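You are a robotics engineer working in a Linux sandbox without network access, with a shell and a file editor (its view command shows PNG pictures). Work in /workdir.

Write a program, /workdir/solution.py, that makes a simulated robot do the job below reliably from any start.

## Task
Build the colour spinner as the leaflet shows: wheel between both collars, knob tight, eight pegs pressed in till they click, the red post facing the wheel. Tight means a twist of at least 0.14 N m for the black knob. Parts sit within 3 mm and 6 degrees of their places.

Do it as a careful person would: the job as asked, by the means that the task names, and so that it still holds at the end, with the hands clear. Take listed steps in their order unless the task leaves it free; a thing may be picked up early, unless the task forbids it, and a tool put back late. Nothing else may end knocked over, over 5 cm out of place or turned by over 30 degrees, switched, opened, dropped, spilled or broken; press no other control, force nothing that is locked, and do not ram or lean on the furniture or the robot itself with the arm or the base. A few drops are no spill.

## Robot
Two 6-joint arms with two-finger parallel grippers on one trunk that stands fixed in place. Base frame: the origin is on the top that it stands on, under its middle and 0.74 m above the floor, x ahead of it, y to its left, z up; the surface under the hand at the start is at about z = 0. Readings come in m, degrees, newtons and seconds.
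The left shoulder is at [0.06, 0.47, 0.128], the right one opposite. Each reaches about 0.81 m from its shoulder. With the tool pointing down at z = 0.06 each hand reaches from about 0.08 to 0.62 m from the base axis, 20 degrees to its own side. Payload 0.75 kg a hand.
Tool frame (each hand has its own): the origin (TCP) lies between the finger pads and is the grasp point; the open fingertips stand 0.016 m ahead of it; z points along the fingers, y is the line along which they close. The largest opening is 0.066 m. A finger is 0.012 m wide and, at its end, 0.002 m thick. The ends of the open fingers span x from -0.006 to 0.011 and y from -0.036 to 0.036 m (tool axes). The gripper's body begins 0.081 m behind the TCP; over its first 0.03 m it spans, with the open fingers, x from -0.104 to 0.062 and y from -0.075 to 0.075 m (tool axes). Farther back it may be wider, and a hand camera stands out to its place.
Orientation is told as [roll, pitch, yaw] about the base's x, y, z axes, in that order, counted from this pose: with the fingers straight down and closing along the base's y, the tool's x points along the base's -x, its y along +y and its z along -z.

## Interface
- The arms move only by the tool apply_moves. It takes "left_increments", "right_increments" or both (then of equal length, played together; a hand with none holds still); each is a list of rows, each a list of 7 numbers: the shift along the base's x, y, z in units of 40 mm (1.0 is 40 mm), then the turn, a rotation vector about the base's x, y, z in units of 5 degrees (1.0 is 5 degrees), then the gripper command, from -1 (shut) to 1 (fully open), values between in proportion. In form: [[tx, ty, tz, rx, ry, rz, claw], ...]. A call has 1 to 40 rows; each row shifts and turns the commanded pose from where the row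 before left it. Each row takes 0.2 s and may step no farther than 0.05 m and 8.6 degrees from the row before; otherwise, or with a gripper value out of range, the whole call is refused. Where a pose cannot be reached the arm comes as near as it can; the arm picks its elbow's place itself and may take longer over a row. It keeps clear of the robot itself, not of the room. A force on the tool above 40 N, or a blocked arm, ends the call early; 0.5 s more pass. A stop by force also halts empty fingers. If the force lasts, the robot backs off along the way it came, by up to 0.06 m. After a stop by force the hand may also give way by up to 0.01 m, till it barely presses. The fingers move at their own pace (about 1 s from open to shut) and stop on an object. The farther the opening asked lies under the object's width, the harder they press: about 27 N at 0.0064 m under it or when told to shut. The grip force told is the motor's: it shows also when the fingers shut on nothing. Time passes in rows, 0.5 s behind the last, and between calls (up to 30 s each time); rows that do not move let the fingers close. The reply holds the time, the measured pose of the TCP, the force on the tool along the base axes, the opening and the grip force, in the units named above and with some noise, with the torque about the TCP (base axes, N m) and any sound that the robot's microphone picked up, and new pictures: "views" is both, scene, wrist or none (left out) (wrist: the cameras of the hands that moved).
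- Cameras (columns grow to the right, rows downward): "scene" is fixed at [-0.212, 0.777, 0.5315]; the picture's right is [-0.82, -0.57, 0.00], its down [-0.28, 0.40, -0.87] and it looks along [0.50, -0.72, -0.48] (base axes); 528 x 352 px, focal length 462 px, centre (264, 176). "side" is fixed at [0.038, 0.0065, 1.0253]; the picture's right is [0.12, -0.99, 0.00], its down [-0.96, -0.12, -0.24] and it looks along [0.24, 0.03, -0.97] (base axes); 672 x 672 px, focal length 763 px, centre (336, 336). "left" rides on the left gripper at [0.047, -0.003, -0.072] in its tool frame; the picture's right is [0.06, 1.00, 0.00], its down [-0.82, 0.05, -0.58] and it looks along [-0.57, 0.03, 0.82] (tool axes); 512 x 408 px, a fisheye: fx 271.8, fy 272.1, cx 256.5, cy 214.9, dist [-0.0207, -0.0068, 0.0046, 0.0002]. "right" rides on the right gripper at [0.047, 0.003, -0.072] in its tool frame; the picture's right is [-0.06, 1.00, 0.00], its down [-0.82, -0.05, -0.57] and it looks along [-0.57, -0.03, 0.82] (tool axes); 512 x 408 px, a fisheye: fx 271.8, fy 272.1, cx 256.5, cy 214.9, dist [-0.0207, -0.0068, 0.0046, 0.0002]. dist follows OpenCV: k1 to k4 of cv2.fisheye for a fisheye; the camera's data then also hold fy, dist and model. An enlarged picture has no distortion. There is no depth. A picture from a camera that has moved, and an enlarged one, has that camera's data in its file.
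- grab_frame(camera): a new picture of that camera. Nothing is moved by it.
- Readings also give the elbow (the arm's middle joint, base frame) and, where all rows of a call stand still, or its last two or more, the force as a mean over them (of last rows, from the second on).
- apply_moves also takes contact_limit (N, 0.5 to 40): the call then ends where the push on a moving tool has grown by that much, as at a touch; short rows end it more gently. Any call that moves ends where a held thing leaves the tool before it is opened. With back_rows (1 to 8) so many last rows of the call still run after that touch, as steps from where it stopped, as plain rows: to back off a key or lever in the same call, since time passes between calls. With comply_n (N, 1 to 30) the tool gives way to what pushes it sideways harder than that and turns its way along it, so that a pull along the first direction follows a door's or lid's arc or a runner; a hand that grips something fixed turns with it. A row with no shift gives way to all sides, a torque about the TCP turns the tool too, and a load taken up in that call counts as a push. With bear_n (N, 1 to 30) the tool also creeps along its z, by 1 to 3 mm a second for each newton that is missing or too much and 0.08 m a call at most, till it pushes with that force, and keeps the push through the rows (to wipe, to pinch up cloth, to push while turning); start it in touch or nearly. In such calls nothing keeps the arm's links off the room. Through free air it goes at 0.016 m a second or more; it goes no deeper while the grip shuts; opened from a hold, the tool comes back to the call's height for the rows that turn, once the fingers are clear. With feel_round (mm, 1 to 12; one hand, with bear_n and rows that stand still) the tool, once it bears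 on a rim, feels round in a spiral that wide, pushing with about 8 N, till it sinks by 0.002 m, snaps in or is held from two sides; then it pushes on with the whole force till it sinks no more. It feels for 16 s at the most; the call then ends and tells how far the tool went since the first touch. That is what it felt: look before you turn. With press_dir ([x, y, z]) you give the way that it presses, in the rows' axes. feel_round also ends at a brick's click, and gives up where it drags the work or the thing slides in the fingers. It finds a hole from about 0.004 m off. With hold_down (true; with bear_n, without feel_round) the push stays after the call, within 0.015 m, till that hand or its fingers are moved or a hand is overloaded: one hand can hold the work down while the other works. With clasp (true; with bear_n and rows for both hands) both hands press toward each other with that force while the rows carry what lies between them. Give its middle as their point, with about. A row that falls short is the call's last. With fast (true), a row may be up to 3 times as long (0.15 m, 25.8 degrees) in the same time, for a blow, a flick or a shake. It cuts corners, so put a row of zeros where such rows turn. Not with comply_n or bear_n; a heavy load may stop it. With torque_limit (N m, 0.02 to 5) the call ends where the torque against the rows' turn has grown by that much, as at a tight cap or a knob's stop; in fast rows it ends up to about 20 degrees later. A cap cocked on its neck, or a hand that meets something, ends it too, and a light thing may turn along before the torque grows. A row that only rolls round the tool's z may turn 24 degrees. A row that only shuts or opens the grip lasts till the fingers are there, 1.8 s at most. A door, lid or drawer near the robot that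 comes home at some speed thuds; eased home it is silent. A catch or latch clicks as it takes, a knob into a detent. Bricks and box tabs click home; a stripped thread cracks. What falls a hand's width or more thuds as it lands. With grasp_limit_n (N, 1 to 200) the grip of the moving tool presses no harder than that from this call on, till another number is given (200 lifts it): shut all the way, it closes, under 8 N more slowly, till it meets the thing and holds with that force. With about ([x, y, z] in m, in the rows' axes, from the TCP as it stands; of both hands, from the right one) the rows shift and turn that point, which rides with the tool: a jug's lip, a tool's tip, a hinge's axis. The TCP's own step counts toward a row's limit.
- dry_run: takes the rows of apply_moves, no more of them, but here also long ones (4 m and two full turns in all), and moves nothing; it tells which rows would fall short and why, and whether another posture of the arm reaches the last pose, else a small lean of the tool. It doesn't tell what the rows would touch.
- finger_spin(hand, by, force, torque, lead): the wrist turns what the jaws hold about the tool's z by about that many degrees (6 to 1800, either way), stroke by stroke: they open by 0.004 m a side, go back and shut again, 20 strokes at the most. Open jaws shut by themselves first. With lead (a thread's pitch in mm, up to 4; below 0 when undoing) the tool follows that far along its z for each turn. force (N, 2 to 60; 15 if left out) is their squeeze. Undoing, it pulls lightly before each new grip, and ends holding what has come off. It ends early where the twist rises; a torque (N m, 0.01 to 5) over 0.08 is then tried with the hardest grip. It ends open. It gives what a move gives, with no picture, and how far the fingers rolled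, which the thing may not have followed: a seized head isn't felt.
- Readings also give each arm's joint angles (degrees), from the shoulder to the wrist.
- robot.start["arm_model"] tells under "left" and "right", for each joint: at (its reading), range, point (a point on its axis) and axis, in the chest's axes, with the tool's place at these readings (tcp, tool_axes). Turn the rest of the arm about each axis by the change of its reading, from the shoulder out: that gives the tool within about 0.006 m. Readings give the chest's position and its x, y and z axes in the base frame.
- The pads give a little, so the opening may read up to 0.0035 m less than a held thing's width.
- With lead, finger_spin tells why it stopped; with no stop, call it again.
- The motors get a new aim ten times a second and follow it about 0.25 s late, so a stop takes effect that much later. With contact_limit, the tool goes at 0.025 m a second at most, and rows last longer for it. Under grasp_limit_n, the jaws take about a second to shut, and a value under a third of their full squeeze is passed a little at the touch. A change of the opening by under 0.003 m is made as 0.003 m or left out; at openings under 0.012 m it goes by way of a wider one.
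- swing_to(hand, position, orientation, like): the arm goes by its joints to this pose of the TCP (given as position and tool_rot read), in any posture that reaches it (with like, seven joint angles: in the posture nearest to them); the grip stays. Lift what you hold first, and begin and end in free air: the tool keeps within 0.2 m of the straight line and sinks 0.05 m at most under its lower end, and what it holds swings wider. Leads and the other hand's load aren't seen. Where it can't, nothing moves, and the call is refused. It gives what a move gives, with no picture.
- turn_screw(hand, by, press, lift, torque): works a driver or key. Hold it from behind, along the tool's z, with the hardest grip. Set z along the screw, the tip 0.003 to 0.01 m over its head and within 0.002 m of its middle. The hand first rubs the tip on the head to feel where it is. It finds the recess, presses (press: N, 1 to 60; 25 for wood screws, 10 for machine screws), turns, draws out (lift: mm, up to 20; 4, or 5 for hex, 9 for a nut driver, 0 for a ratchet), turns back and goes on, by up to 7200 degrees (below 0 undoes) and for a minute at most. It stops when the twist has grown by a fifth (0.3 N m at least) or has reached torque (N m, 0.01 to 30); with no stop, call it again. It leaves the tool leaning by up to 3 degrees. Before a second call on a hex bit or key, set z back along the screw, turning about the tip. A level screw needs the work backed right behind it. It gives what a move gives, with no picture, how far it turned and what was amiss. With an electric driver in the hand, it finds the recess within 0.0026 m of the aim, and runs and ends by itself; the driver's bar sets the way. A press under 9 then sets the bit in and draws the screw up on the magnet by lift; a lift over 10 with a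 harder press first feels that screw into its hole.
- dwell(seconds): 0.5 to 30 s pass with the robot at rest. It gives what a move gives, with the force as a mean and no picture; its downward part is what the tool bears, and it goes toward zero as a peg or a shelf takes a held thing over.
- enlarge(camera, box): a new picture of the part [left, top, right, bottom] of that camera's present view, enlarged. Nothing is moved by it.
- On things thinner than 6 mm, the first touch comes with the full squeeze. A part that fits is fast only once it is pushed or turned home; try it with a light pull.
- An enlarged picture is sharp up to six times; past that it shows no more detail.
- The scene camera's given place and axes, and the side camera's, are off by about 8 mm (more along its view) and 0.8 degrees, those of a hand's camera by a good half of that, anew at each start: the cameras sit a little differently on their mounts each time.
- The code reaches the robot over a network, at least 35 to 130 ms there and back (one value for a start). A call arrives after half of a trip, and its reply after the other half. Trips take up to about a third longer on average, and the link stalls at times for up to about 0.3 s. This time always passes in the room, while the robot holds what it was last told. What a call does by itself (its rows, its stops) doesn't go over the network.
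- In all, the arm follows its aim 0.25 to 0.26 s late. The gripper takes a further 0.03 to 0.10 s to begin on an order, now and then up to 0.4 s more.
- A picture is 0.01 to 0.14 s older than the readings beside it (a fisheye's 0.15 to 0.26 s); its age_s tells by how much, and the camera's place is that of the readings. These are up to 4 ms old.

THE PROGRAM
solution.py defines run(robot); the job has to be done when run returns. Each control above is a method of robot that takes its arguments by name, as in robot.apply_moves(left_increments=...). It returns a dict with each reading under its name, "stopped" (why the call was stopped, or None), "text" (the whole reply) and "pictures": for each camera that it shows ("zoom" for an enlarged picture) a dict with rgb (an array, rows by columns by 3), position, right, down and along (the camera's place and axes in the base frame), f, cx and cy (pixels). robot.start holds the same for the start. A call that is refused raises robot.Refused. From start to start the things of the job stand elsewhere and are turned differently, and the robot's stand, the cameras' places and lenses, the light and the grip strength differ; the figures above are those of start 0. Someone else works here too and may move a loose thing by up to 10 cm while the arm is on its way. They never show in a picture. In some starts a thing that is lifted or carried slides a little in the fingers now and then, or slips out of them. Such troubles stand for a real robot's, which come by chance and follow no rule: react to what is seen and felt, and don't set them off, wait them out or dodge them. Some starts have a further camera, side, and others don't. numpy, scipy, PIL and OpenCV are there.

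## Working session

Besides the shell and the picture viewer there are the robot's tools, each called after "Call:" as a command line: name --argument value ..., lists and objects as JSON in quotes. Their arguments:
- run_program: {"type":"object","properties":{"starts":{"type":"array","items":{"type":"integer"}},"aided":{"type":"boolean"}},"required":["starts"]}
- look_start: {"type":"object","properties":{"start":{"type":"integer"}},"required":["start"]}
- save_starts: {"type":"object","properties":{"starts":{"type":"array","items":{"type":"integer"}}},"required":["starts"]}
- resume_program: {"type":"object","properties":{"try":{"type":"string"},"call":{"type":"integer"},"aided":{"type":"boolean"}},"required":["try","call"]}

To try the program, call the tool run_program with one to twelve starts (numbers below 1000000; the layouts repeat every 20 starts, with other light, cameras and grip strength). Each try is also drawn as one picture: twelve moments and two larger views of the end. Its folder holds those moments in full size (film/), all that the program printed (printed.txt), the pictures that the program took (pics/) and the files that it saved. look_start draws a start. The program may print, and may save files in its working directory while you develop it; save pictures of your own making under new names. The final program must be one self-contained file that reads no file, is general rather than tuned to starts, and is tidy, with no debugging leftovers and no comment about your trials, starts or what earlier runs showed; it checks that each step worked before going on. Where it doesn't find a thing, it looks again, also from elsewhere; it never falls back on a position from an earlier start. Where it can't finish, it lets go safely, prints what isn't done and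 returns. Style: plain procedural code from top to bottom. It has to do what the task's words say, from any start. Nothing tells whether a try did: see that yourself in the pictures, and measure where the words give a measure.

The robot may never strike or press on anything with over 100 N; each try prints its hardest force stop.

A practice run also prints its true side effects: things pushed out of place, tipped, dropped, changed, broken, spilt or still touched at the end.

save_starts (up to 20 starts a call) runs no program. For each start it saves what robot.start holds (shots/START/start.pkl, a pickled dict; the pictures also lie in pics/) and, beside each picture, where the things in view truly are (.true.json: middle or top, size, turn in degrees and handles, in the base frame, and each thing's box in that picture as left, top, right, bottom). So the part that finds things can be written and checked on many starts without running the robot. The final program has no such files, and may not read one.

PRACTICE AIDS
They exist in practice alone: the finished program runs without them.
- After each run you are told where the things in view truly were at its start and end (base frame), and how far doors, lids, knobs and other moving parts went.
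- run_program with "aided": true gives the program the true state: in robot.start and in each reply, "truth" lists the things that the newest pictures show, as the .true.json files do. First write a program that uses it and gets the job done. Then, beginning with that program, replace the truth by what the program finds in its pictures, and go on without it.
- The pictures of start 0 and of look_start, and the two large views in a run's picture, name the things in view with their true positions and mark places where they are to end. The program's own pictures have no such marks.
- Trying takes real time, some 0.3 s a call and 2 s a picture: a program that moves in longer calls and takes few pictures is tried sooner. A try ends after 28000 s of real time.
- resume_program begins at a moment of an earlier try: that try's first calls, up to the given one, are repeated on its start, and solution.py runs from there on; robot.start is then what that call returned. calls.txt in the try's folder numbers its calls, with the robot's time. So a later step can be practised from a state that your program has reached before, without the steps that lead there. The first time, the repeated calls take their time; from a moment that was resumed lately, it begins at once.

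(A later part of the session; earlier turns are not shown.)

```bash
cd /workdir; python3 -c "
import json,pickle,glob
for i in range(10,20):
    T={}
    for f in glob.glob(f'shots/{i}/pics/*.true.json'):
        for t in json.load(open(f))['things']:
            T[(t['name'],tuple(t['centre']))]=t
    d=pickle.load(open(f'shots/{i}/start.pkl','rb'))
    print(i,d['left_position'],d['right_position'],d['left_tool_rot'],d['right_tool_rot'])
    print('   ',' | '.join(f\"{t['name'][:12]} {t['centre'][:3]} {t.get('yaw')}\" for k,t in sorted(T.items()) if t['name'] not in('white peg','brass collar','black knob')))
" | cut -c1-630; cat shots/10/pics/000_side.true.json
```

```text
10 [0.395, 0.469, 0.2321] [0.2699, -0.3681, 0.2393] [0.1, 1.1, 0.0] [-0.3, 0.9, 0.2]
    colour wheel [0.305, 0.306, 0.022] -95.0 | red marker p [0.358, -0.146, 0.045] -180.0 | red t-shirt [0.344, 0.576, 0.05] None | spindle base [0.264, 0.026, 0.046] -93.0 | washing bask [0.35, 0.58, 0.043] -180.0
11 [0.3337, 0.115, 0.2159] [0.3399, -0.2433, 0.2708] [1.0, 0.8, -0.3] [-0.8, 0.9, 0.3]
    colour spinn [0.593, 0.132, 0.133] -85.0 | colour wheel [0.296, 0.415, 0.022] -109.0 | peg board [0.29, -0.133, 0.007] -90.0 | red marker p [0.358, -0.046, 0.045] -180.0 | spindle base [0.29, 0.139, 0.046] 159.0
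12 [0.3484, 0.0532, 0.214] [0.2867, -0.2071, 0.3071] [1.1, 0.8, -0.4] [-0.8, 0.7, 0.4]
    colour spinn [0.594, 0.166, 0.133] -88.0 | colour wheel [0.331, 0.412, 0.022] -69.0 | peg board [0.284, -0.136, 0.007] -92.0 | red marker p [0.355, -0.052, 0.045] 178.0 | spindle base [0.302, 0.142, 0.046] -88.0
13 [0.2781, 0.0786, 0.2698] [0.3899, -0.3219, 0.2162] [1.1, 0.6, -0.3] [-0.5, 1.0, 0.4]
    colour spinn [0.569, 0.056, 0.133] -93.0 | colour wheel [0.317, 0.397, 0.022] -95.0 | peg board [0.29, -0.133, 0.007] -90.0 | red marker p [0.358, -0.046, 0.045] 180.0 | spindle base [0.287, 0.117, 0.046] -92.0
14 [0.3942, 0.4688, 0.202] [0.2687, -0.3219, 0.3465] [0.1, 1.2, 0.0] [-0.6, 0.8, 0.1]
    colour wheel [0.286, 0.311, 0.022] -75.0 | red marker p [0.358, -0.146, 0.045] -180.0 | red t-shirt [0.344, 0.576, 0.05] None | spindle base [0.26, 0.029, 0.046] -166.0 | washing bask [0.35, 0.58, 0.043] -180.0
15 [0.3431, 0.0796, 0.214] [0.3019, -0.1829, 0.2509] [1.1, 0.8, -0.4] [-0.9, 0.6, 0.4]
    colour spinn [0.585, 0.173, 0.133] -96.0 | colour wheel [0.309, 0.418, 0.022] -104.0 | peg board [0.291, -0.134, 0.007] -87.0 | red marker p [0.354, -0.044, 0.045] -177.0 | spindle base [0.294, 0.128, 0.046] -96.0
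16 [0.3442, 0.0741, 0.2154] [0.3563, -0.3026, 0.2826] [1.1, 0.8, -0.4] [-0.6, 1.0, 0.2]
    colour spinn [0.59, 0.227, 0.133] -88.0 | colour wheel [0.307, 0.386, 0.022] -70.0 | peg board [0.29, -0.133, 0.007] -90.0 | red marker p [0.358, -0.046, 0.045] 180.0 | spindle base [0.252, 0.114, 0.046] -86.0
17 [0.3379, 0.1033, 0.2413] [0.2976, -0.1914, 0.2795] [1.1, 0.8, -0.2] [-0.7, 0.7, 0.3]
    colour spinn [0.583, 0.11, 0.133] -88.0 | colour wheel [0.319, 0.412, 0.022] -102.0 | peg board [0.279, -0.134, 0.007] -89.0 | red marker p [0.345, -0.046, 0.045] -179.0 | spindle base [0.289, 0.134, 0.046] 72.0
18 [0.3453, 0.0701, 0.214] [0.2957, -0.1922, 0.2566] [1.1, 0.9, -0.4] [-0.8, 0.9, 0.4]
    colour spinn [0.598, 0.006, 0.133] -90.0 | colour wheel [0.334, 0.41, 0.022] -76.0 | peg board [0.29, -0.133, 0.007] -90.0 | red marker p [0.358, -0.046, 0.045] -180.0 | spindle base [0.326, 0.15, 0.046] -92.0
19 [0.3463, 0.0632, 0.2149] [0.3491, -0.2283, 0.2173] [1.1, 0.8, -0.4] [-0.7, 0.9, 0.3]
    colour spinn [0.592, 0.167, 0.133] -87.0 | colour wheel [0.289, 0.399, 0.022] -86.0 | peg board [0.29, -0.133, 0.007] -90.0 | red marker p [0.358, -0.046, 0.045] 180.0 | spindle base [0.311, 0.131, 0.046] 8.0
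{"time_s": 0.0, "things": [{"name": "spindle base", "centre": [0.264, 0.026, 0.046], "size": [0.23, 0.19, 0.091], "yaw": -93.0, "tilt": 0, "foot_top_z": [0.0, 0.091], "box": [269, 300, 453, 475]}, {"name": "brass collar", "centre": [0.34, -0.203, 0.02], "size": [0.024, 0.024, 0.012], "yaw": -90.0, "tilt": 0, "foot_top_z": [0.014, 0.026], "box": [364, 248, 377, 263]}, {"name": "colour wheel", "centre": [0.305, 0.306, 0.022], "size": [0.17, 0.17, 0.032], "yaw": -95.0, "tilt": 0, "foot_top_z": [0.006, 0.038], "box": [193, 481, 324, 573]}, {"name": "brass collar", "centre": [0.34, -0.257, 0.02], "size": [0.024, 0.024, 0.012], "yaw": -90.0, "tilt": 0, "foot_top_z": [0.014, 0.026], "box": [373, 226, 388, 241]}, {"name": "red marker post", "centre": [0.358, -0.146, 0.045], "size": [0.049, 0.014, 0.082], "yaw": -180.0, "tilt": 0, "foot_top_z": [0.004, 0.086], "box": [333, 244, 364, 287]}, {"name": "black knob", "centre": [0.34, -0.315, 0.028], "size": [0.032, 0.032, 0.027], "yaw": -90.0, "tilt": 0, "foot_top_z": [0.014, 0.041], "box": [383, 197, 402, 218]}, {"name": "white peg", "centre": [0.28, -0.165, 0.02], "size": [0.013, 0.013, 0.028], "yaw": -90.0, "tilt": 0, "foot_top_z": [0.006, 0.034], "box": [393, 274, 401, 287]}, {"name": "white peg", "centre": [0.28, -0.21, 0.02], "size": [0.013, 0.013, 0.028], "yaw": -90.0, "tilt": 0, "foot_top_z": [0.006, 0.034], "box": [402, 255, 410, 268]}, {"name": "white peg", "centre": [0.28, -0.255, 0.02], "size": [0.013, 0.013, 0.028], "yaw": -90.0, "tilt": 0, "foot_top_z": [0.006, 0.034], "box": [410, 236, 419, 249]}, {"name": "white peg", "centre": [0.28, -0.3, 0.02], "size": [0.013, 0.013, 0.028], "yaw": -90.0, "tilt": 0, "foot_top_z": [0.006, 0.034], "box": [418, 218, 427, 231]}, {"name": "white peg", "centre": [0.232, -0.165, 0.02], "size":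 [0.013, 0.013, 0.028], "yaw": -90.0, "tilt": 0, "foot_top_z": [0.006, 0.034], "box": [421, 282, 431, 296]}, {"name": "white peg", "centre": [0.232, -0.21, 0.02], "size": [0.013, 0.013, 0.028], "yaw": -90.0, "tilt": 0, "foot_top_z": [0.006, 0.034], "box": [430, 263, 439, 276]}, {"name": "white peg", "centre": [0.232, -0.255, 0.02], "size": [0.013, 0.013, 0.028], "yaw": -90.0, "tilt": 0, "foot_top_z": [0.006, 0.034], "box": [438, 244, 447, 257]}, {"name": "white peg", "centre": [0.232, -0.3, 0.02], "size": [0.013, 0.013, 0.028], "yaw": -90.0, "tilt": 0, "foot_top_z": [0.006, 0.034], "box": [446, 226, 455, 239]}, {"name": "red t-shirt", "centre": [0.344, 0.576, 0.05], "corners": [[0.241, 0.482, 0.019], [0.439, 0.496, 0.009], [0.462, 0.622, 0.014], [0.259, 0.664, 0.074]], "top_z": 0.145, "own_corners": [[0.301, 0.478, 0.006], [0.319, 0.51, 0.005], [0.384, 0.48, 0.034], [0.369, 0.48, 0.008]], "lies_open": 0.12, "neck": [0.366, 0.635, 0.083], "box": [48, 649, 167, 672]}, {"name": "washing basket", "centre": [0.35, 0.58, 0.043], "size": [0.3, 0.23, 0.085], "yaw": -180.0, "tilt": 0, "foot_top_z": [0.0, 0.085], "box": [0, 593, 217, 672]}]}
```

View /workdir/shots/5/pics/000_side.png

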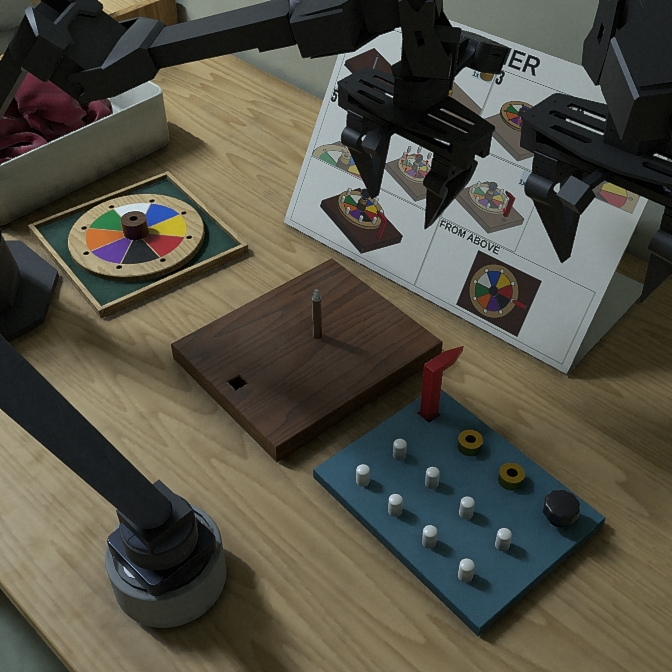

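View /workdir/shots/10/pics/000_side.png

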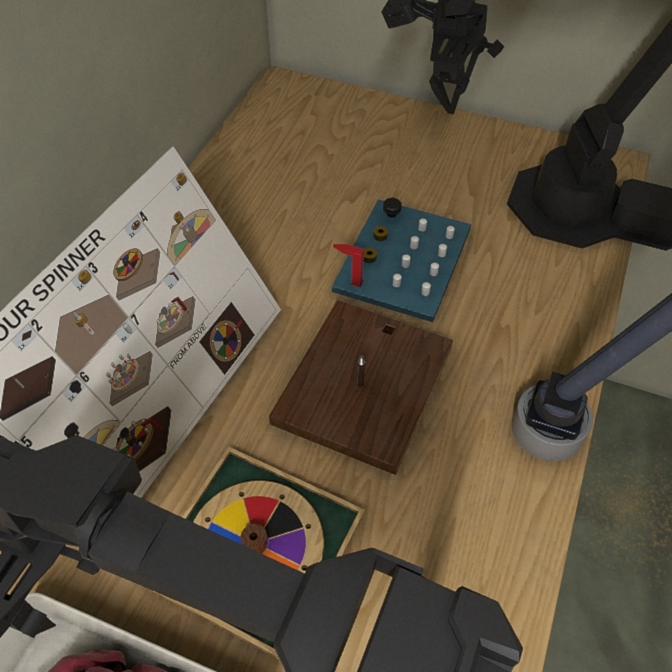

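```bash
cd /workdir; cat > solution.py <<'EOF'
import numpy as np, cv2
def run(robot):
    r = robot.apply_moves(left_increments=[[-0.3,0.9,0.3,0,0,0,1]]*6, right_increments=[[0,-0.5,0.2,0,0,0,1]]*6)
    print(r['text'])
    for box in ([280,10,672,390],[300,20,480,200],[440,40,672,240],[280,130,480,300],[420,160,640,380],[265,260,377,372],[190,330,302,442],[400,330,512,442],[440,410,600,560],[330,420,450,540],[60,160,220,300]):
        r = robot.enlarge(camera='side', box=box)
        print(r['text'], {k:(v if k!='rgb' else v.shape) for k,v in r['pictures']['zoom'].items()})
    r = robot.enlarge(camera='left', box=[128,100,384,300])
    print(r['text'], {k:(v if k!='rgb' else v.shape) for k,v in r['pictures']['zoom'].items()})
    r = robot.enlarge(camera='left', box=[0,0,512,408])
    print(r['text'], {k:(v if k!='rgb' else v.shape) for k,v in r['pictures']['zoom'].items()})
    r = robot.enlarge(camera='left', box=[200,100,285,170])
    print(r['text'], {k:(v if k!='rgb' else v.shape) for k,v in r['pictures']['zoom'].items()})
    r = robot.grab_frame(camera='left')
    print(r['text'], r.keys())
    print(dir(robot))
EOF
```

```text
(no output)
```

Call:
run_program --starts '[5]' --aided true

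```text
start 5: the program ran to its end; ended at 3 s after 16 calls; force stops 0; side effects: none; picture: runs/003_start5/film.png
truly, at the start (base frame, m): spindle base middle [0.277, 0.11, 0.046], turned 175.0 degrees; brass collar middle [0.294, -0.104, 0.02], turned -95.0 degrees; colour wheel middle [0.27, 0.413, 0.022], turned -99.0 degrees; brass collar middle [0.289, -0.158, 0.02], turned -95.0 degrees; red marker post middle [0.316, -0.049, 0.045], turned 175.0 degrees; black knob middle [0.284, -0.216, 0.028], turned -95.0 degrees; white peg middle [0.237, -0.062, 0.02], turned -95.0 degrees; white peg middle [0.233, -0.107, 0.02], turned -95.0 degrees; white peg middle [0.229, -0.152, 0.02], turned -95.0 degrees; white peg middle [0.226, -0.196, 0.02], turned -95.0 degrees; white peg middle [0.189, -0.058, 0.02], turned -95.0 degrees; white peg middle [0.186, -0.103, 0.02], turned -95.0 degrees; white peg middle [0.182, -0.147, 0.02], turned -95.0 degrees; white peg middle [0.178, -0.192, 0.02], turned -95.0 degrees; colour spinner leaflet middle [0.535, 0.103, 0.133], turned -86.0 degrees; peg board middle [0.241, -0.13, 0.007], turned -95.0 degrees
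truly, at the end (base frame, m): spindle base middle [0.277, 0.11, 0.046], turned 175.0 degrees; brass collar middle [0.294, -0.104, 0.02], turned -95.0 degrees; colour wheel middle [0.27, 0.413, 0.022], turned -99.0 degrees; brass collar middle [0.289, -0.158, 0.02], turned -95.0 degrees; red marker post middle [0.316, -0.049, 0.045], turned 175.0 degrees; black knob middle [0.284, -0.216, 0.028], turned -95.0 degrees; white peg middle [0.237, -0.062, 0.02], turned -95.0 degrees; white peg middle [0.233, -0.107, 0.02], turned -95.0 degrees; white peg middle [0.229, -0.152, 0.02], turned -95.0 degrees; white peg middle [0.226, -0.196, 0.02], turned -95.0 degrees; white peg middle [0.189, -0.058, 0.02], turned -95.0 degrees; white peg middle [0.186, -0.103, 0.02], turned -95.0 degrees; white peg middle [0.182, -0.147, 0.02], turned -95.0 degrees; white peg middle [0.178, -0.192, 0.02], turned -95.0 degrees; wheel tray middle [0.27, 0.413, 0.007], turned -99.0 degrees; colour spinner leaflet middle [0.535, 0.103, 0.133], turned -86.0 degrees
array([-0.4894, -0.4884, -0.7225]), 'along': array([ 0.5114,  0.5103, -0.6914]), 'f': 5407.5, 'cx': -384.0, 'cy': 36.0, 'age_s': 0.072, 'rgb': (672, 672, 3)}
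4.20 times; it has an f, cx and cy of its own {'position': array([-0.1984, -0.4114,  0.7224]), 'right': array([ 0.7063, -0.7079,  0.    ]), 'down': array([-0.4894, -0.4884, -0.7225]), 'along': array([ 0.5114,  0.5103, -0.6914]), 'f': 3785.3, 'cx': -436.8, 'cy': -289.8, 'age_s': 0.065, 'rgb': (672, 672, 3)}
5.60 times; it has an f, cx and cy of its own {'position': array([-0.1984, -0.4114,  0.7224]), 'right': array([ 0.7063, -0.7079,  0.    ]), 'down': array([-0.4894, -0.4884, -0.7225]), 'along': array([ 0.5114,  0.5103, -0.6914]), 'f': 5047.0, 'cx': 33.6, 'cy': -470.4, 'age_s': 0.068, 'rgb': (672, 672, 3)}
4.20 times; it has an f, cx and cy of its own {'position': array([-0.1984, -0.4114,  0.7224]), 'right': array([ 0.7063, -0.7079,  0.    ]), 'down': array([-0.4894, -0.4884, -0.7225]), 'along': array([ 0.5114,  0.5103, -0.6914]), 'f': 3785.3, 'cx': 1159.2, 'cy': 781.2, 'age_s': 0.072, 'rgb': (672, 672, 3)}
1.70 times; it has an f, cx and cy of its own {'position': array([0.2316, 0.257 , 0.3638]), 'right': array([-0.0546,  0.9984,  0.0113]), 'down': array([0.8257, 0.0388, 0.5627]), 'along': array([ 0.5615,  0.0401, -0.8266]), 'f': 463.4, 'cx': 257.0, 'cy': 288.5, 'age_s': 0.193, 'rgb': (512, 512, 3)}
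0.44 times; it has an f, cx and cy of its own {'position': array([0.2316, 0.257 , 0.3638]), 'right': array([-0.0546,  0.9984,  0.0113]), 'down': array([0.8257, 0.0388, 0.5627]), 'along': array([ 0.5614,  0.0401, -0.8266]), 'f': 119.4, 'cx': 255.8, 'cy': 255.8, 'age_s': 0.186, 'rgb': (512, 512, 3)}
5.56 times; it has an f, cx and cy of its own {'position': array([0.2316, 0.257 , 0.3638]), 'right': array([-0.0546,  0.9984,  0.0113]), 'down': array([0.8257, 0.0388, 0.5627]), 'along': array([ 0.5614,  0.0401, -0.8266]), 'f': 1511.5, 'cx': 341.6, 'cy': 728.8, 'age_s': 0.19, 'rgb': (512, 512, 3)}
taken dict_keys(['stopped', 'text', 'taken', 'truth', 'pictures'])
['Refused', '__class__', '__delattr__', '__dict__', '__dir__', '__doc__', '__eq__', '__firstlineno__', '__format__', '__ge__', '__getattr__', '__getattribute__', '__getstate__', '__gt__', '__hash__', '__init__', '__init_subclass__', '__le__', '__lt__', '__module__', '__ne__', '__new__', '__reduce__', '__reduce_ex__', '__repr__', '__setattr__', '__sizeof__', '__static_attributes__', '__str__', '__subclasshook__', '__weakref__', '_answer', '_n', 'start']
```

```bash
cd /workdir; ls -R runs/003_start5; cat runs/003_start5/calls.txt; head -30 runs/003_start5/printed.txt | cut -c1-300
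```

```text
runs/003_start5:
calls.txt
film
film.png
pics
printed.txt
solution.py

runs/003_start5/film:
00_0s.png
01_0s.png
02_0s.png
03_0s.png
04_0s.png
05_0s.png
06_3s.png
07_3s.png
08_3s.png
09_3s.png
10_3s.png
11_3s.png

runs/003_start5/pics:
000_left.json
000_left.png
000_right.json
000_right.png
000_scene.json
000_scene.png
000_side.json
000_side.png
002_zoom.json
002_zoom.png
003_zoom.json
003_zoom.png
004_zoom.json
004_zoom.png
005_zoom.json
005_zoom.png
006_zoom.json
006_zoom.png
007_zoom.json
007_zoom.png
008_zoom.json
008_zoom.png
009_zoom.json
009_zoom.png
010_zoom.json
010_zoom.png
011_zoom.json
011_zoom.png
012_zoom.json
012_zoom.png
013_zoom.json
013_zoom.png
014_zoom.json
014_zoom.png
015_zoom.json
015_zoom.png
016_left.json
016_left.png
1 1.8 s apply_moves
2 1.9 s enlarge
3 1.9 s enlarge
4 2.0 s enlarge
5 2.0 s enlarge
6 2.1 s enlarge
7 2.2 s enlarge
8 2.3 s enlarge
9 2.3 s enlarge
10 2.4 s enlarge
11 2.5 s enlarge
12 2.5 s enlarge
13 2.6 s enlarge
14 2.6 s enlarge
15 2.7 s enlarge
16 2.8 s grab_frame
clock: 1.8
left_position: [0.2777, 0.2585, 0.2918]
left_tool_rot: [0.5, 0.7, -0.2]
left_contact_force: [2.0, -1.3, 1.0]
left_moment: [-0.06, -0.04, 0.07]
left_grip_width: 0.066
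left_grip_force: 0.0
left_joint angles: [44.1, -8.9, 0.0, 87.8, 0.2, 102.1, 43.8]
left_elbow: [0.069, 0.4611, 0.434]
right_position: [0.2961, -0.3141, 0.3513]
right_tool_rot: [-0.3, 1.1, 0.3]
right_contact_force: [2.0, 1.7, 2.1]
right_moment: [0.07, 0.0, -0.03]
right_grip_width: 0.066
right_grip_force: 0.1
right_joint angles: [33.2, -9.3, 0.0, 76.3, 0.4, 114.1, 33.0]
right_elbow: [0.0691, -0.4643, 0.4341]
left joints allow a turn about the tool's z of: [210.0, -130.0]
right joints allow a turn about the tool's z of: [140.0, -200.0]
chest position: [-0.0, 0.0002, 0.128]
chest axes: [[1.0, 0.0, 0.0], [0.0, 1.0, 0.0], [0.0, 0.0, 1.0]]
1.71 times; it has an f, cx and cy of its own {'position': array([-0.1984, -0.4114,  0.7224]), 'right': array([ 0.7063, -0.7079,  0.    ]), 'down': array([-0.4894, -0.4884, -0.7225]), 'along': array([ 0.5114,  0.5103, -0.6914]), 'f': 1545.0, 'cx': 96.0, 'cy': 569.1, 'age_s': 0.059, 'rgb': (672, 672,
3.73 times; it has an f, cx and cy of its own {'position': array([-0.1984, -0.4114,  0.7224]), 'right': array([ 0.7063, -0.7079,  0.    ]), 'down': array([-0.4894, -0.4884, -0.7225]), 'along': array([ 0.5114,  0.5103, -0.6914]), 'f': 3364.7, 'cx': 134.4, 'cy': 1179.7, 'age_s': 0.062, 'rgb': (672, 67
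2.90 times; it has an f, cx and cy of its own {'position': array([-0.1984, -0.4114,  0.7224]), 'right': array([ 0.7063, -0.7079,  0.    ]), 'down': array([-0.4894, -0.4884, -0.7225]), 'along': array([ 0.5114,  0.5103, -0.6914]), 'f': 2610.5, 'cx': -301.2, 'cy': 903.7, 'age_s': 0.066, 'rgb': (672, 67
3.36 times; it has an f, cx and cy of its own {'position': array([-0.1984, -0.4114,  0.7224]), 'right': array([ 0.7063, -0.7079,  0.    ]), 'down': array([-0.4894, -0.4884, -0.7225]), 'along': array([ 0.5114,  0.5103, -0.6914]), 'f': 3028.2, 'cx': 188.2, 'cy': 742.6, 'age_s': 0.059, 'rgb': (672, 672
3.05 times; it has an f, cx and cy of its own {'position': array([-0.1984, -0.4114,  0.7224]), 'right': array([ 0.7063, -0.7079,  0.    ]), 'down': array([-0.4894, -0.4884, -0.7225]), 'along': array([ 0.5114,  0.5103, -0.6914]), 'f': 2752.9, 'cx': -256.6, 'cy': 537.6, 'age_s': 0.072, 'rgb': (672, 67
6.00 times; it has an f, cx and cy of its own {'position': array([-0.1984, -0.4114,  0.7224]), 'right': array([ 0.7063, -0.7079,  0.    ]), 'down': array([-0.4894, -0.4884, -0.7225]), 'along': array([ 0.5114,  0.5103, -0.6914]), 'f': 5407.5, 'cx': 426.0, 'cy': 456.0, 'age_s': 0.065, 'rgb': (672, 672
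6.00 times; it has an f, cx and cy of its own {'position': array([-0.1984, -0.4114,  0.7224]), 'right': array([ 0.7063, -0.7079,  0.    ]), 'down': array([-0.4894, -0.4884, -0.7225]), 'along': array([ 0.5114,  0.5103, -0.6914]), 'f': 5407.5, 'cx': 876.0, 'cy': 36.0, 'age_s': 0.069, 'rgb': (672, 672,
6.00 times; it has an f, cx and cy of its own {'position': array([-0.1984, -0.4114,  0.7224]), 'right': array([ 0.7063, -0.7079,  0.    ]), 'down': array([-0.4894, -0.4884, -0.7225]), 'along': array([ 0.5114,  0.5103, -0.6914]), 'f': 5407.5, 'cx': -384.0, 'cy': 36.0, 'age_s': 0.072, 'rgb': (672, 672
4.20 times; it has an f, cx and cy of its own {'position': array([-0.1984, -0.4114,  0.7224]), 'right': array([ 0.7063, -0.7079,  0.    ]), 'down': array([-0.4894, -0.4884, -0.7225]), 'along': array([ 0.5114,  0.5103, -0.6914]), 'f': 3785.3, 'cx': -436.8, 'cy': -289.8, 'age_s': 0.065, 'rgb': (672, 6
```

```bash
cd /workdir; cat > mont.py <<'EOF'
import sys,cv2,numpy as np
def mont(files,out,cols=3,size=None,labels=True):
    ims=[cv2.imread(f) if isinstance(f,str) else f for f in files]
    if size: ims=[cv2.resize(i,(size,int(size*i.shape[0]/i.shape[1])),interpolation=cv2.INTER_AREA if size<i.shape[1] else cv2.INTER_CUBIC) for i in ims]
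    H=max(i.shape[0] for i in ims);W=max(i.shape[1] for i in ims)
    rows=(len(ims)+cols-1)//cols
    o=np.zeros((rows*H,cols*W,3),np.uint8)
    for k,i in enumerate(ims):
        i=i.copy()
        if labels and isinstance(files[k],str): cv2.putText(i,files[k].split('/')[-1][:-4],(3,14),0,0.5,(0,255,255),1)
        o[k//cols*H:k//cols*H+i.shape[0],k%cols*W:k%cols*W+i.shape[1]]=i
    cv2.imwrite(out,o)
if __name__=='__main__':
    mont(sys.argv[4:],sys.argv[1],int(sys.argv[2]),int(sys.argv[3]) or None)
EOF
P=runs/003_start5/pics; python3 mont.py v/a.png 2 0 $P/002_zoom.png $P/003_zoom.png $P/004_zoom.png $P/005_zoom.png; python3 mont.py v/b.png 3 0 $P/007_zoom.png $P/008_zoom.png $P/009_zoom.png $P/010_zoom.png $P/011_zoom.png $P/012_zoom.png;  python3 mont.py v/c.png 4 0 $P/013_zoom.png $P/014_zoom.png $P/015_zoom.png $P/016_left.png
```

```text
(no output)
```

View /workdir/v/a.png

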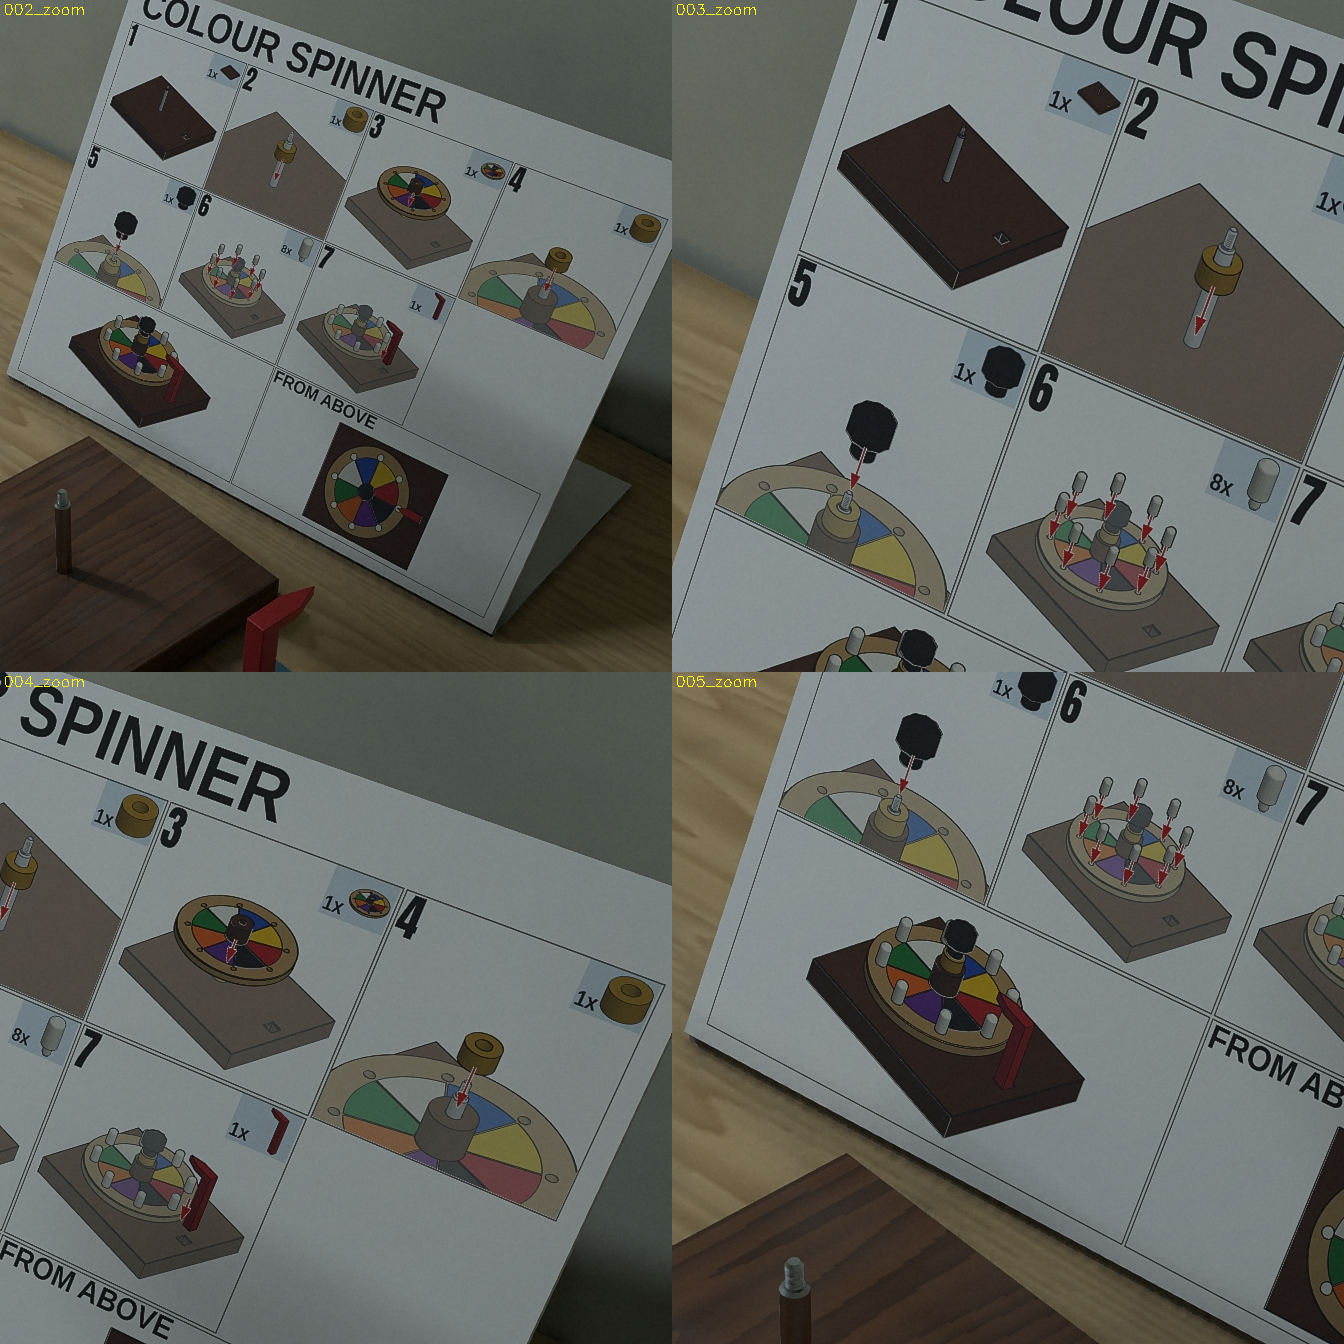

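View /workdir/v/b.png

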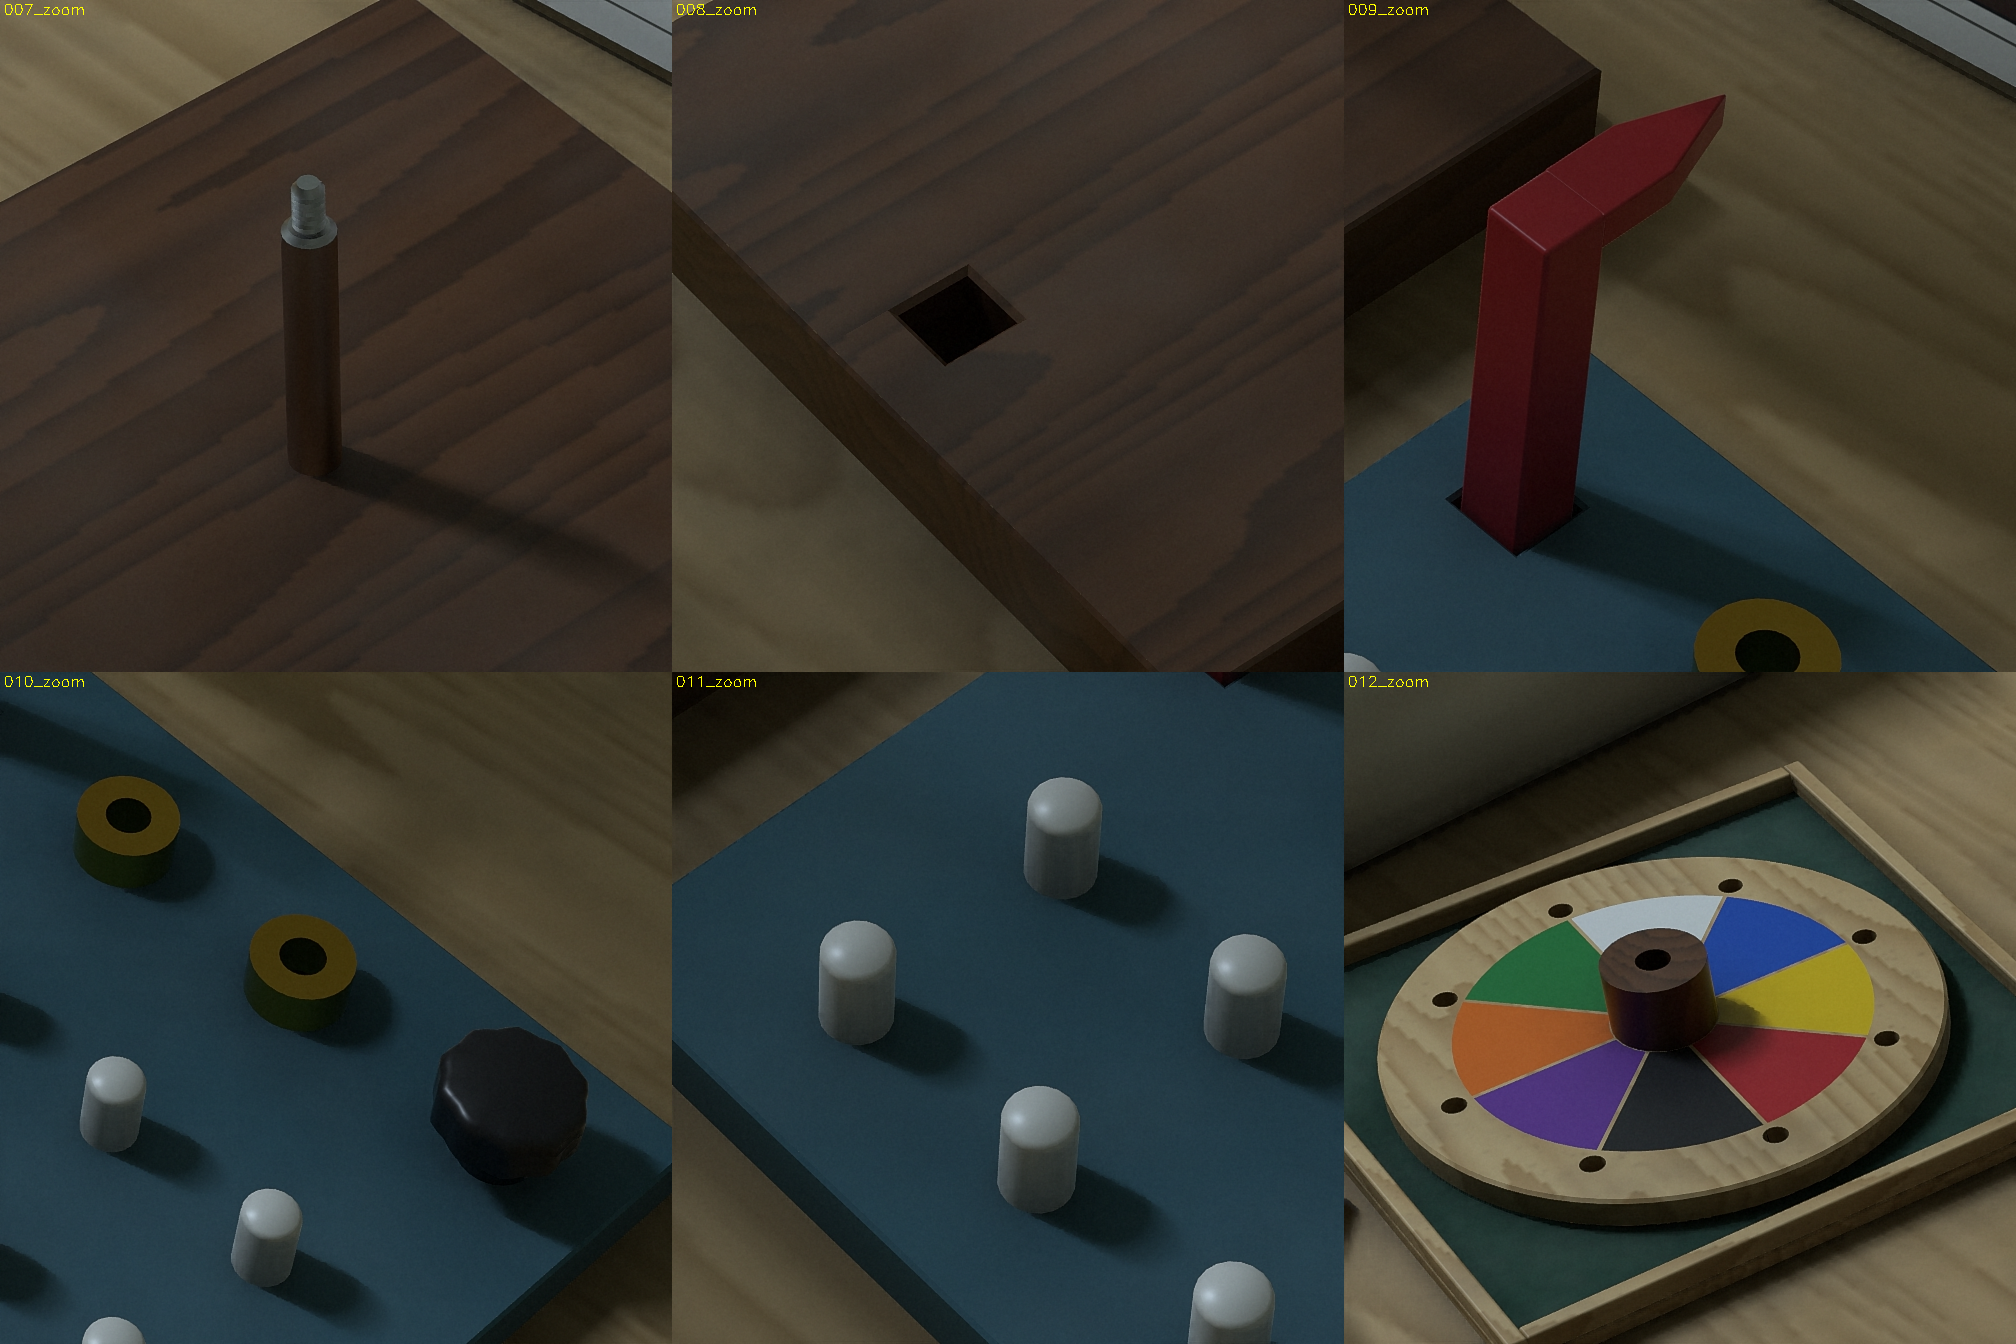

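View /workdir/v/c.png

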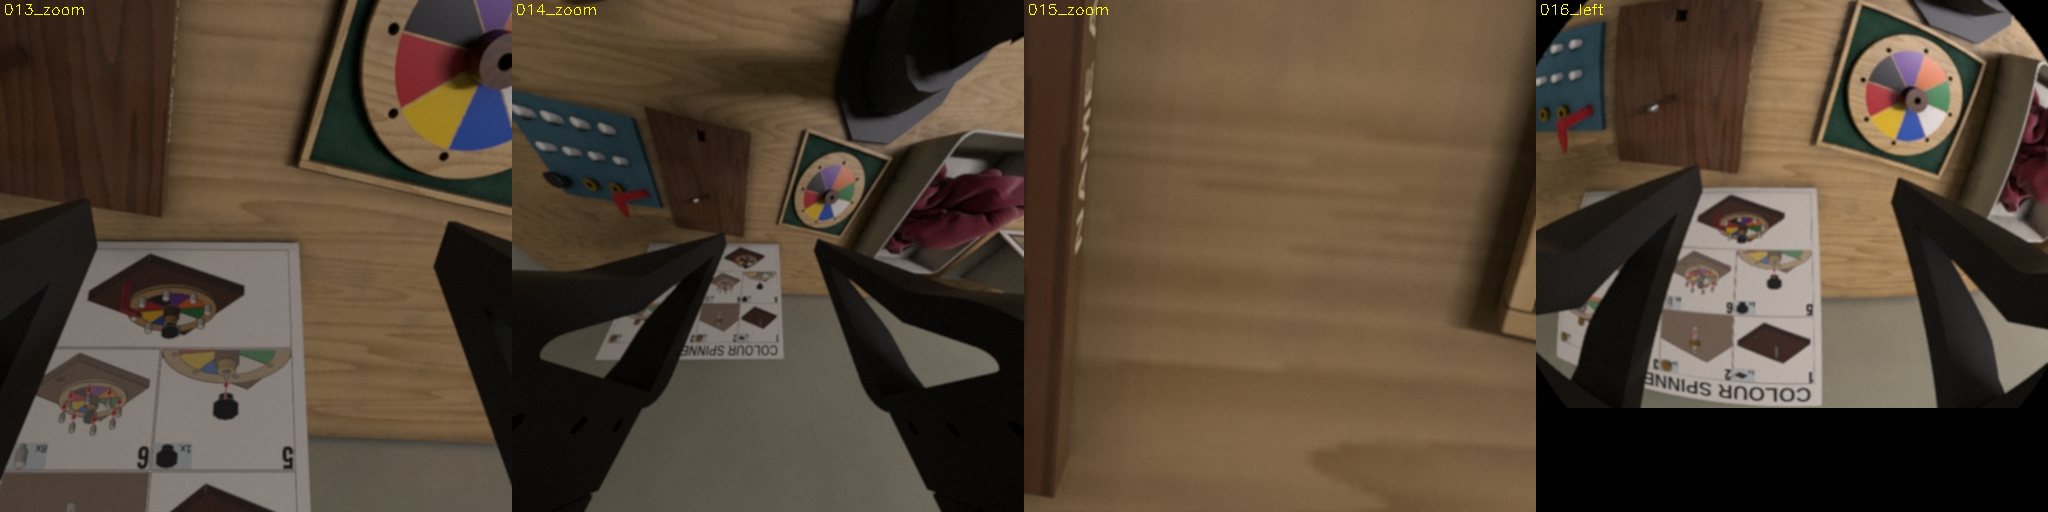

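```bash
cd /workdir; cat > explib.py <<'EOF'
import numpy as np, cv2, pickle, time, os
from scipy.spatial.transform import Rotation as Rot
R0=np.diag([-1.,1,-1])
def rotv(v): return Rot.from_rotvec(v).as_matrix()
def vec(R): return Rot.from_matrix(R).as_rotvec()
def pose(r,h): return np.array(r[h+'_position']), Rot.from_euler('xyz',r[h+'_tool_rot'],degrees=True).as_matrix()@R0
def tool(yaw,lean=0): return rotv([0,0,np.radians(yaw)])@rotv([0,-np.radians(lean),0])@R0
LOG=[]
class X:
    def __init__(s,robot):
        s.robot=robot; s.r=robot.start; s.g={'left':1,'right':1}
        s.cmd={h:pose(robot.start,h) for h in s.g}
    def call(s,name,**k):
        r=getattr(s.robot,name)(**k)
        LOG.append((name,k,{a:b for a,b in r.items()},dict(s.cmd)))
        if 'left_position' in r: s.r=r
        return r
    def step(s,h,d,w=(0,0,0),g=None,sp=0.035,rs=7,hold=0,n=None,**k):
        if g is not None: s.g[h]=g
        d=np.array(d,float); w=np.array(w,float)
        n=n or int(max(1,np.ceil(np.linalg.norm(d)/sp),np.ceil(np.degrees(np.linalg.norm(w))/rs)))
        rows=[[*map(float,d/n/0.04),*map(float,np.degrees(w)/n/5),s.g[h]]]*n+[[0,0,0,0,0,0,s.g[h]]]*hold
        p,R=s.cmd[h]; s.cmd[h]=(p+d,rotv(w)@R)
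        return s.call('apply_moves',**{h+'_increments':rows},**k)
    def go(s,h,p,R,**k):
        p0,R_=s.cmd[h]
        return s.step(h,np.array(p)-p0,vec(R@R_.T),**k)
    def show(s,h,tag=''):
        p,R=pose(s.r,h); pc,Rc=s.cmd[h]
        print(tag,h[0],'t',s.r['clock'],'p',np.round(p*1000,1),'err',np.round((p-pc)*1000,1),np.round(np.degrees(vec(R@Rc.T)),1),'F',s.r[h+'_contact_force'],'w',s.r[h+'_grip_width'],s.r[h+'_grip_force'],'q',s.r[h+'_joint angles'],s.r['stopped'] or '')
    def save(s):
        pickle.dump(LOG,open('log.pkl','wb'))
EOF
cat explib.py - > solution.py <<'EOF'
def run(robot):
    print(os.getcwd(), os.listdir('.'))
    x=X(robot)
    x.go('left',[0.25,0.3,0.22],tool(0)); x.show('left')
    h='right'
    for p,y,l in [([0.31,-0.16,0.2],0,0),([0.31,-0.16,0.12],0,0),([0.28,-0.2,0.12],50,0),([0.28,-0.16,0.10],50,30),([0.28,-0.2,0.06],50,30),([0.28,-0.2,0.06],50,15),([0.28,-0.2,0.06],50,0)]:
        x.go(h,p,tool(y,l),views='wrist'); x.show(h)
    x.call('enlarge',camera=h,box=[156,60,356,260])
    for ax in range(3):
        for sgn in (1,-1):
            for i in range(8):
                d=np.zeros(3); d[ax]=0.0007*sgn
                x.step(h,d); x.show(h,f'ax{ax}')
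    x.go(h,[0.28,-0.2,0.15],tool(50,20)); x.show(h)
    x.go(h,[0.295,0.14,0.14],tool(68,35),views='both'); x.show(h)
    for ax in range(3):
        for sgn in (1,-1):
            for i in range(6):
                d=np.zeros(3); d[ax]=0.001*sgn
                x.step(h,d); x.show(h,f'ax{ax}')
    x.go(h,[0.28,-0.2,0.2],tool(50,0)); x.show(h)
    h='left'
    for p,y,l in [([0.33,0.15,0.2],0,0),([0.3,0.15,0.13],0,0),([0.3,0.15,0.13],-55,0),([0.32,0.4,0.2],0,0),([0.32,0.4,0.12],0,0),([0.32,0.4,0.07],0,0)]:
        x.go(h,p,tool(y,l),views='wrist'); x.show(h)
    x.go(h,[0.32,0.4,0.14],tool(0,0))
    for g in (0.5,0,-0.5,-1):
        x.step(h,[0,0,0],g=g,hold=3,views='wrist'); x.show(h)
    print(x.r['text'])
    x.save()
EOF
```

```text
(no output)
```

Call:
run_program --starts '[0]' --aided true

```text
start 0: the program ran to its end; ended at 100 s after 107 calls; force stops 0; side effects: none; picture: runs/004_start0/film.png
truly, at the start (base frame, m): spindle base middle [0.295, 0.139, 0.046], turned -93.0 degrees; brass collar middle [0.34, -0.103, 0.02], turned -90.0 degrees; colour wheel middle [0.321, 0.407, 0.022], turned -99.0 degrees; brass collar middle [0.34, -0.157, 0.02], turned -90.0 degrees; red marker post middle [0.358, -0.046, 0.045], turned -180.0 degrees; black knob middle [0.352, -0.219, 0.028], turned -45.0 degrees; white peg middle [0.28, -0.065, 0.02], turned -90.0 degrees; white peg middle [0.28, -0.11, 0.02], turned -90.0 degrees; white peg middle [0.28, -0.155, 0.02], turned -90.0 degrees; white peg middle [0.28, -0.2, 0.02], turned -90.0 degrees; white peg middle [0.232, -0.065, 0.02], turned -90.0 degrees; white peg middle [0.232, -0.11, 0.02], turned -90.0 degrees; white peg middle [0.232, -0.155, 0.02], turned -90.0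 degrees; white peg middle [0.232, -0.2, 0.02], turned -90.0 degrees; peg board middle [0.29, -0.133, 0.007], turned -90.0 degrees; colour spinner leaflet middle [0.586, 0.203, 0.133], turned -84.0 degrees
truly, at the end (base frame, m): spindle base middle [0.295, 0.139, 0.046], turned -93.0 degrees; brass collar middle [0.34, -0.103, 0.02], turned -90.0 degrees; colour wheel middle [0.321, 0.407, 0.022], turned -99.0 degrees; brass collar middle [0.34, -0.157, 0.02], turned -90.0 degrees; red marker post middle [0.358, -0.046, 0.045], turned -180.0 degrees; black knob middle [0.352, -0.219, 0.028], turned -45.0 degrees; white peg middle [0.28, -0.065, 0.02], turned -90.0 degrees; white peg middle [0.28, -0.11, 0.02], turned -90.0 degrees; white peg middle [0.28, -0.155, 0.02], turned -90.0 degrees; white peg middle [0.28, -0.2, 0.02], turned -90.0 degrees; white peg middle [0.232, -0.065, 0.02], turned -90.0 degrees; white peg middle [0.232, -0.11, 0.02], turned -90.0 degrees; white peg middle [0.232, -0.155, 0.02], turned -90.0 degrees; white peg middle [0.232, -0.2, 0.02], turned -90.0 degrees; wheel tray middle [0.321, 0.407, 0.007], turned -99.0 degrees; peg board middle [0.29, -0.133, 0.007], turned -90.0 degrees
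 w 0.0659 0.0 q [68.8, 41.4, 0.0, 53.6, 0.0, 51.8, 0.5] 
 r t 82.6 p [ 280.2 -197.1  195.5] err [ 0.2  2.9 -4.5] [ 0.4  0.7 -0.1] F [1.2, 2.5, 0.5] w 0.0659 0.2 q [50.6, -1.2, 0.0, 97.8, 0.8, 83.6, 0.6] 
 l t 84.4 p [329.6 155.  200.2] err [-0.4  5.   0.2] [-0.4  0.1 -0.4] F [-1.7, 2.6, -1.3] w 0.0659 0.1 q [49.3, 10.7, 0.0, 81.6, 0.4, 87.6, 48.9] 
 l t 85.5 p [301.  151.2 130. ] err [1.  1.2 0. ] [ 0.   0.3 -0.4] F [2.2, -2.3, -0.2] w 0.0659 0.0 q [52.8, 10.3, 0.0, 95.8, 0.3, 74.2, 52.3] 
 l t 87.8 p [297.3 151.3 130.1] err [-2.7  1.3  0.1] [-0.2  1.5  0.1] F [0.4, -0.4, 0.0] w 0.0659 0.0 q [52.7, 10.2, 0.0, 95.9, 1.3, 74.7, -2.6] 
 l t 90.0 p [320.6 397.1 202.8] err [ 0.6 -2.9  2.8] [-0.8  0.1 -0.7] F [2.7, 0.3, 0.3] w 0.0659 0.0 q [15.0, -16.5, 0.0, 112.3, 0.8, 84.1, 14.2] 
 l t 91.1 p [319.1 397.9 130.6] err [-0.9 -2.1 10.6] [-0.9 -0.5 -0.2] F [-0.1, 0.1, 0.9] w 0.0659 0.1 q [15.0, -14.1, 0.0, 124.2, 0.8, 69.2, 14.4] 
 l t 92.1 p [318.6 398.5  81.6] err [-1.4 -1.5 11.6] [-0.9 -0.6 -0.1] F [1.1, -0.9, 1.3] w 0.0659 0.0 q [14.9, -9.9, 0.0, 130.5, 0.8, 58.7, 14.4] 
 l t 94.8 p [314.6 399.7 141.8] err [-5.4 -0.3  1.8] [-0.7  1.  -0.2] F [0.5, -0.3, -1.0] w 0.05 0.1 q [14.7, -14.7, 0.0, 122.6, 1.0, 73.0, 14.2] 
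 l t 96.4 p [314.8 399.7 142.2] err [-5.2 -0.3  2.2] [-0.8  0.9 -0.2] F [0.2, -0.2, -1.9] w 0.0329 0.1 q [14.6, -14.8, 0.0, 122.5, 1.1, 73.0, 14.1] 
 l t 98.0 p [315.2 399.8 142.4] err [-4.8 -0.2  2.4] [-0.9  0.9 -0.2] F [0.0, 0.1, -0.6] w 0.017 0.1 q [14.5, -14.8, 0.0, 122.5, 1.2, 73.0, 13.9] 
 l t 99.6 p [315.6 401.1 142.6] err [-4.4  1.1  2.6] [-0.5  0.7 -0.3] F [0.1, 0.6, -1.1] w 0.0 21.1 q [14.5, -14.8, 0.0, 122.4, 0.8, 73.0, 13.9] 
clock: 99.6
left_position: [0.3156, 0.4011, 0.1426]
left_tool_rot: [-0.5, 0.7, -0.3]
left_contact_force: [0.1, 0.6, -1.1]
left_mean force: [0.68, 0.06, -1.01]
left_moment: [-0.01, 0.01, -0.08]
left_grip_width: 0.0
left_grip_force: 21.1
left_joint angles: [14.5, -14.8, 0.0, 122.4, 0.8, 73.0, 13.9]
left_elbow: [0.0419, 0.4749, 0.4329]
right_position: [0.279, -0.1995, 0.1961]
right_tool_rot: [0.8, 0.2, 49.9]
right_contact_force: [1.7, 1.6, 0.1]
right_mean force: [0.98, 1.47, 0.44]
right_moment: [-0.01, 0.04, -0.04]
right_grip_width: 0.0659
right_grip_force: 0.1
right_joint angles: [50.5, -1.6, 0.0, 98.1, 0.8, 83.8, 0.5]
right_elbow: [0.0919, -0.4309, 0.4299]
left joints allow a turn about the tool's z of: [190.0, -160.0]
chest position: [0.0, -0.0, 0.1279]
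chest axes: [[1.0, 0.0, 0.0], [0.0, 1.0, 0.0], [0.0, 0.0, 1.0]]
```

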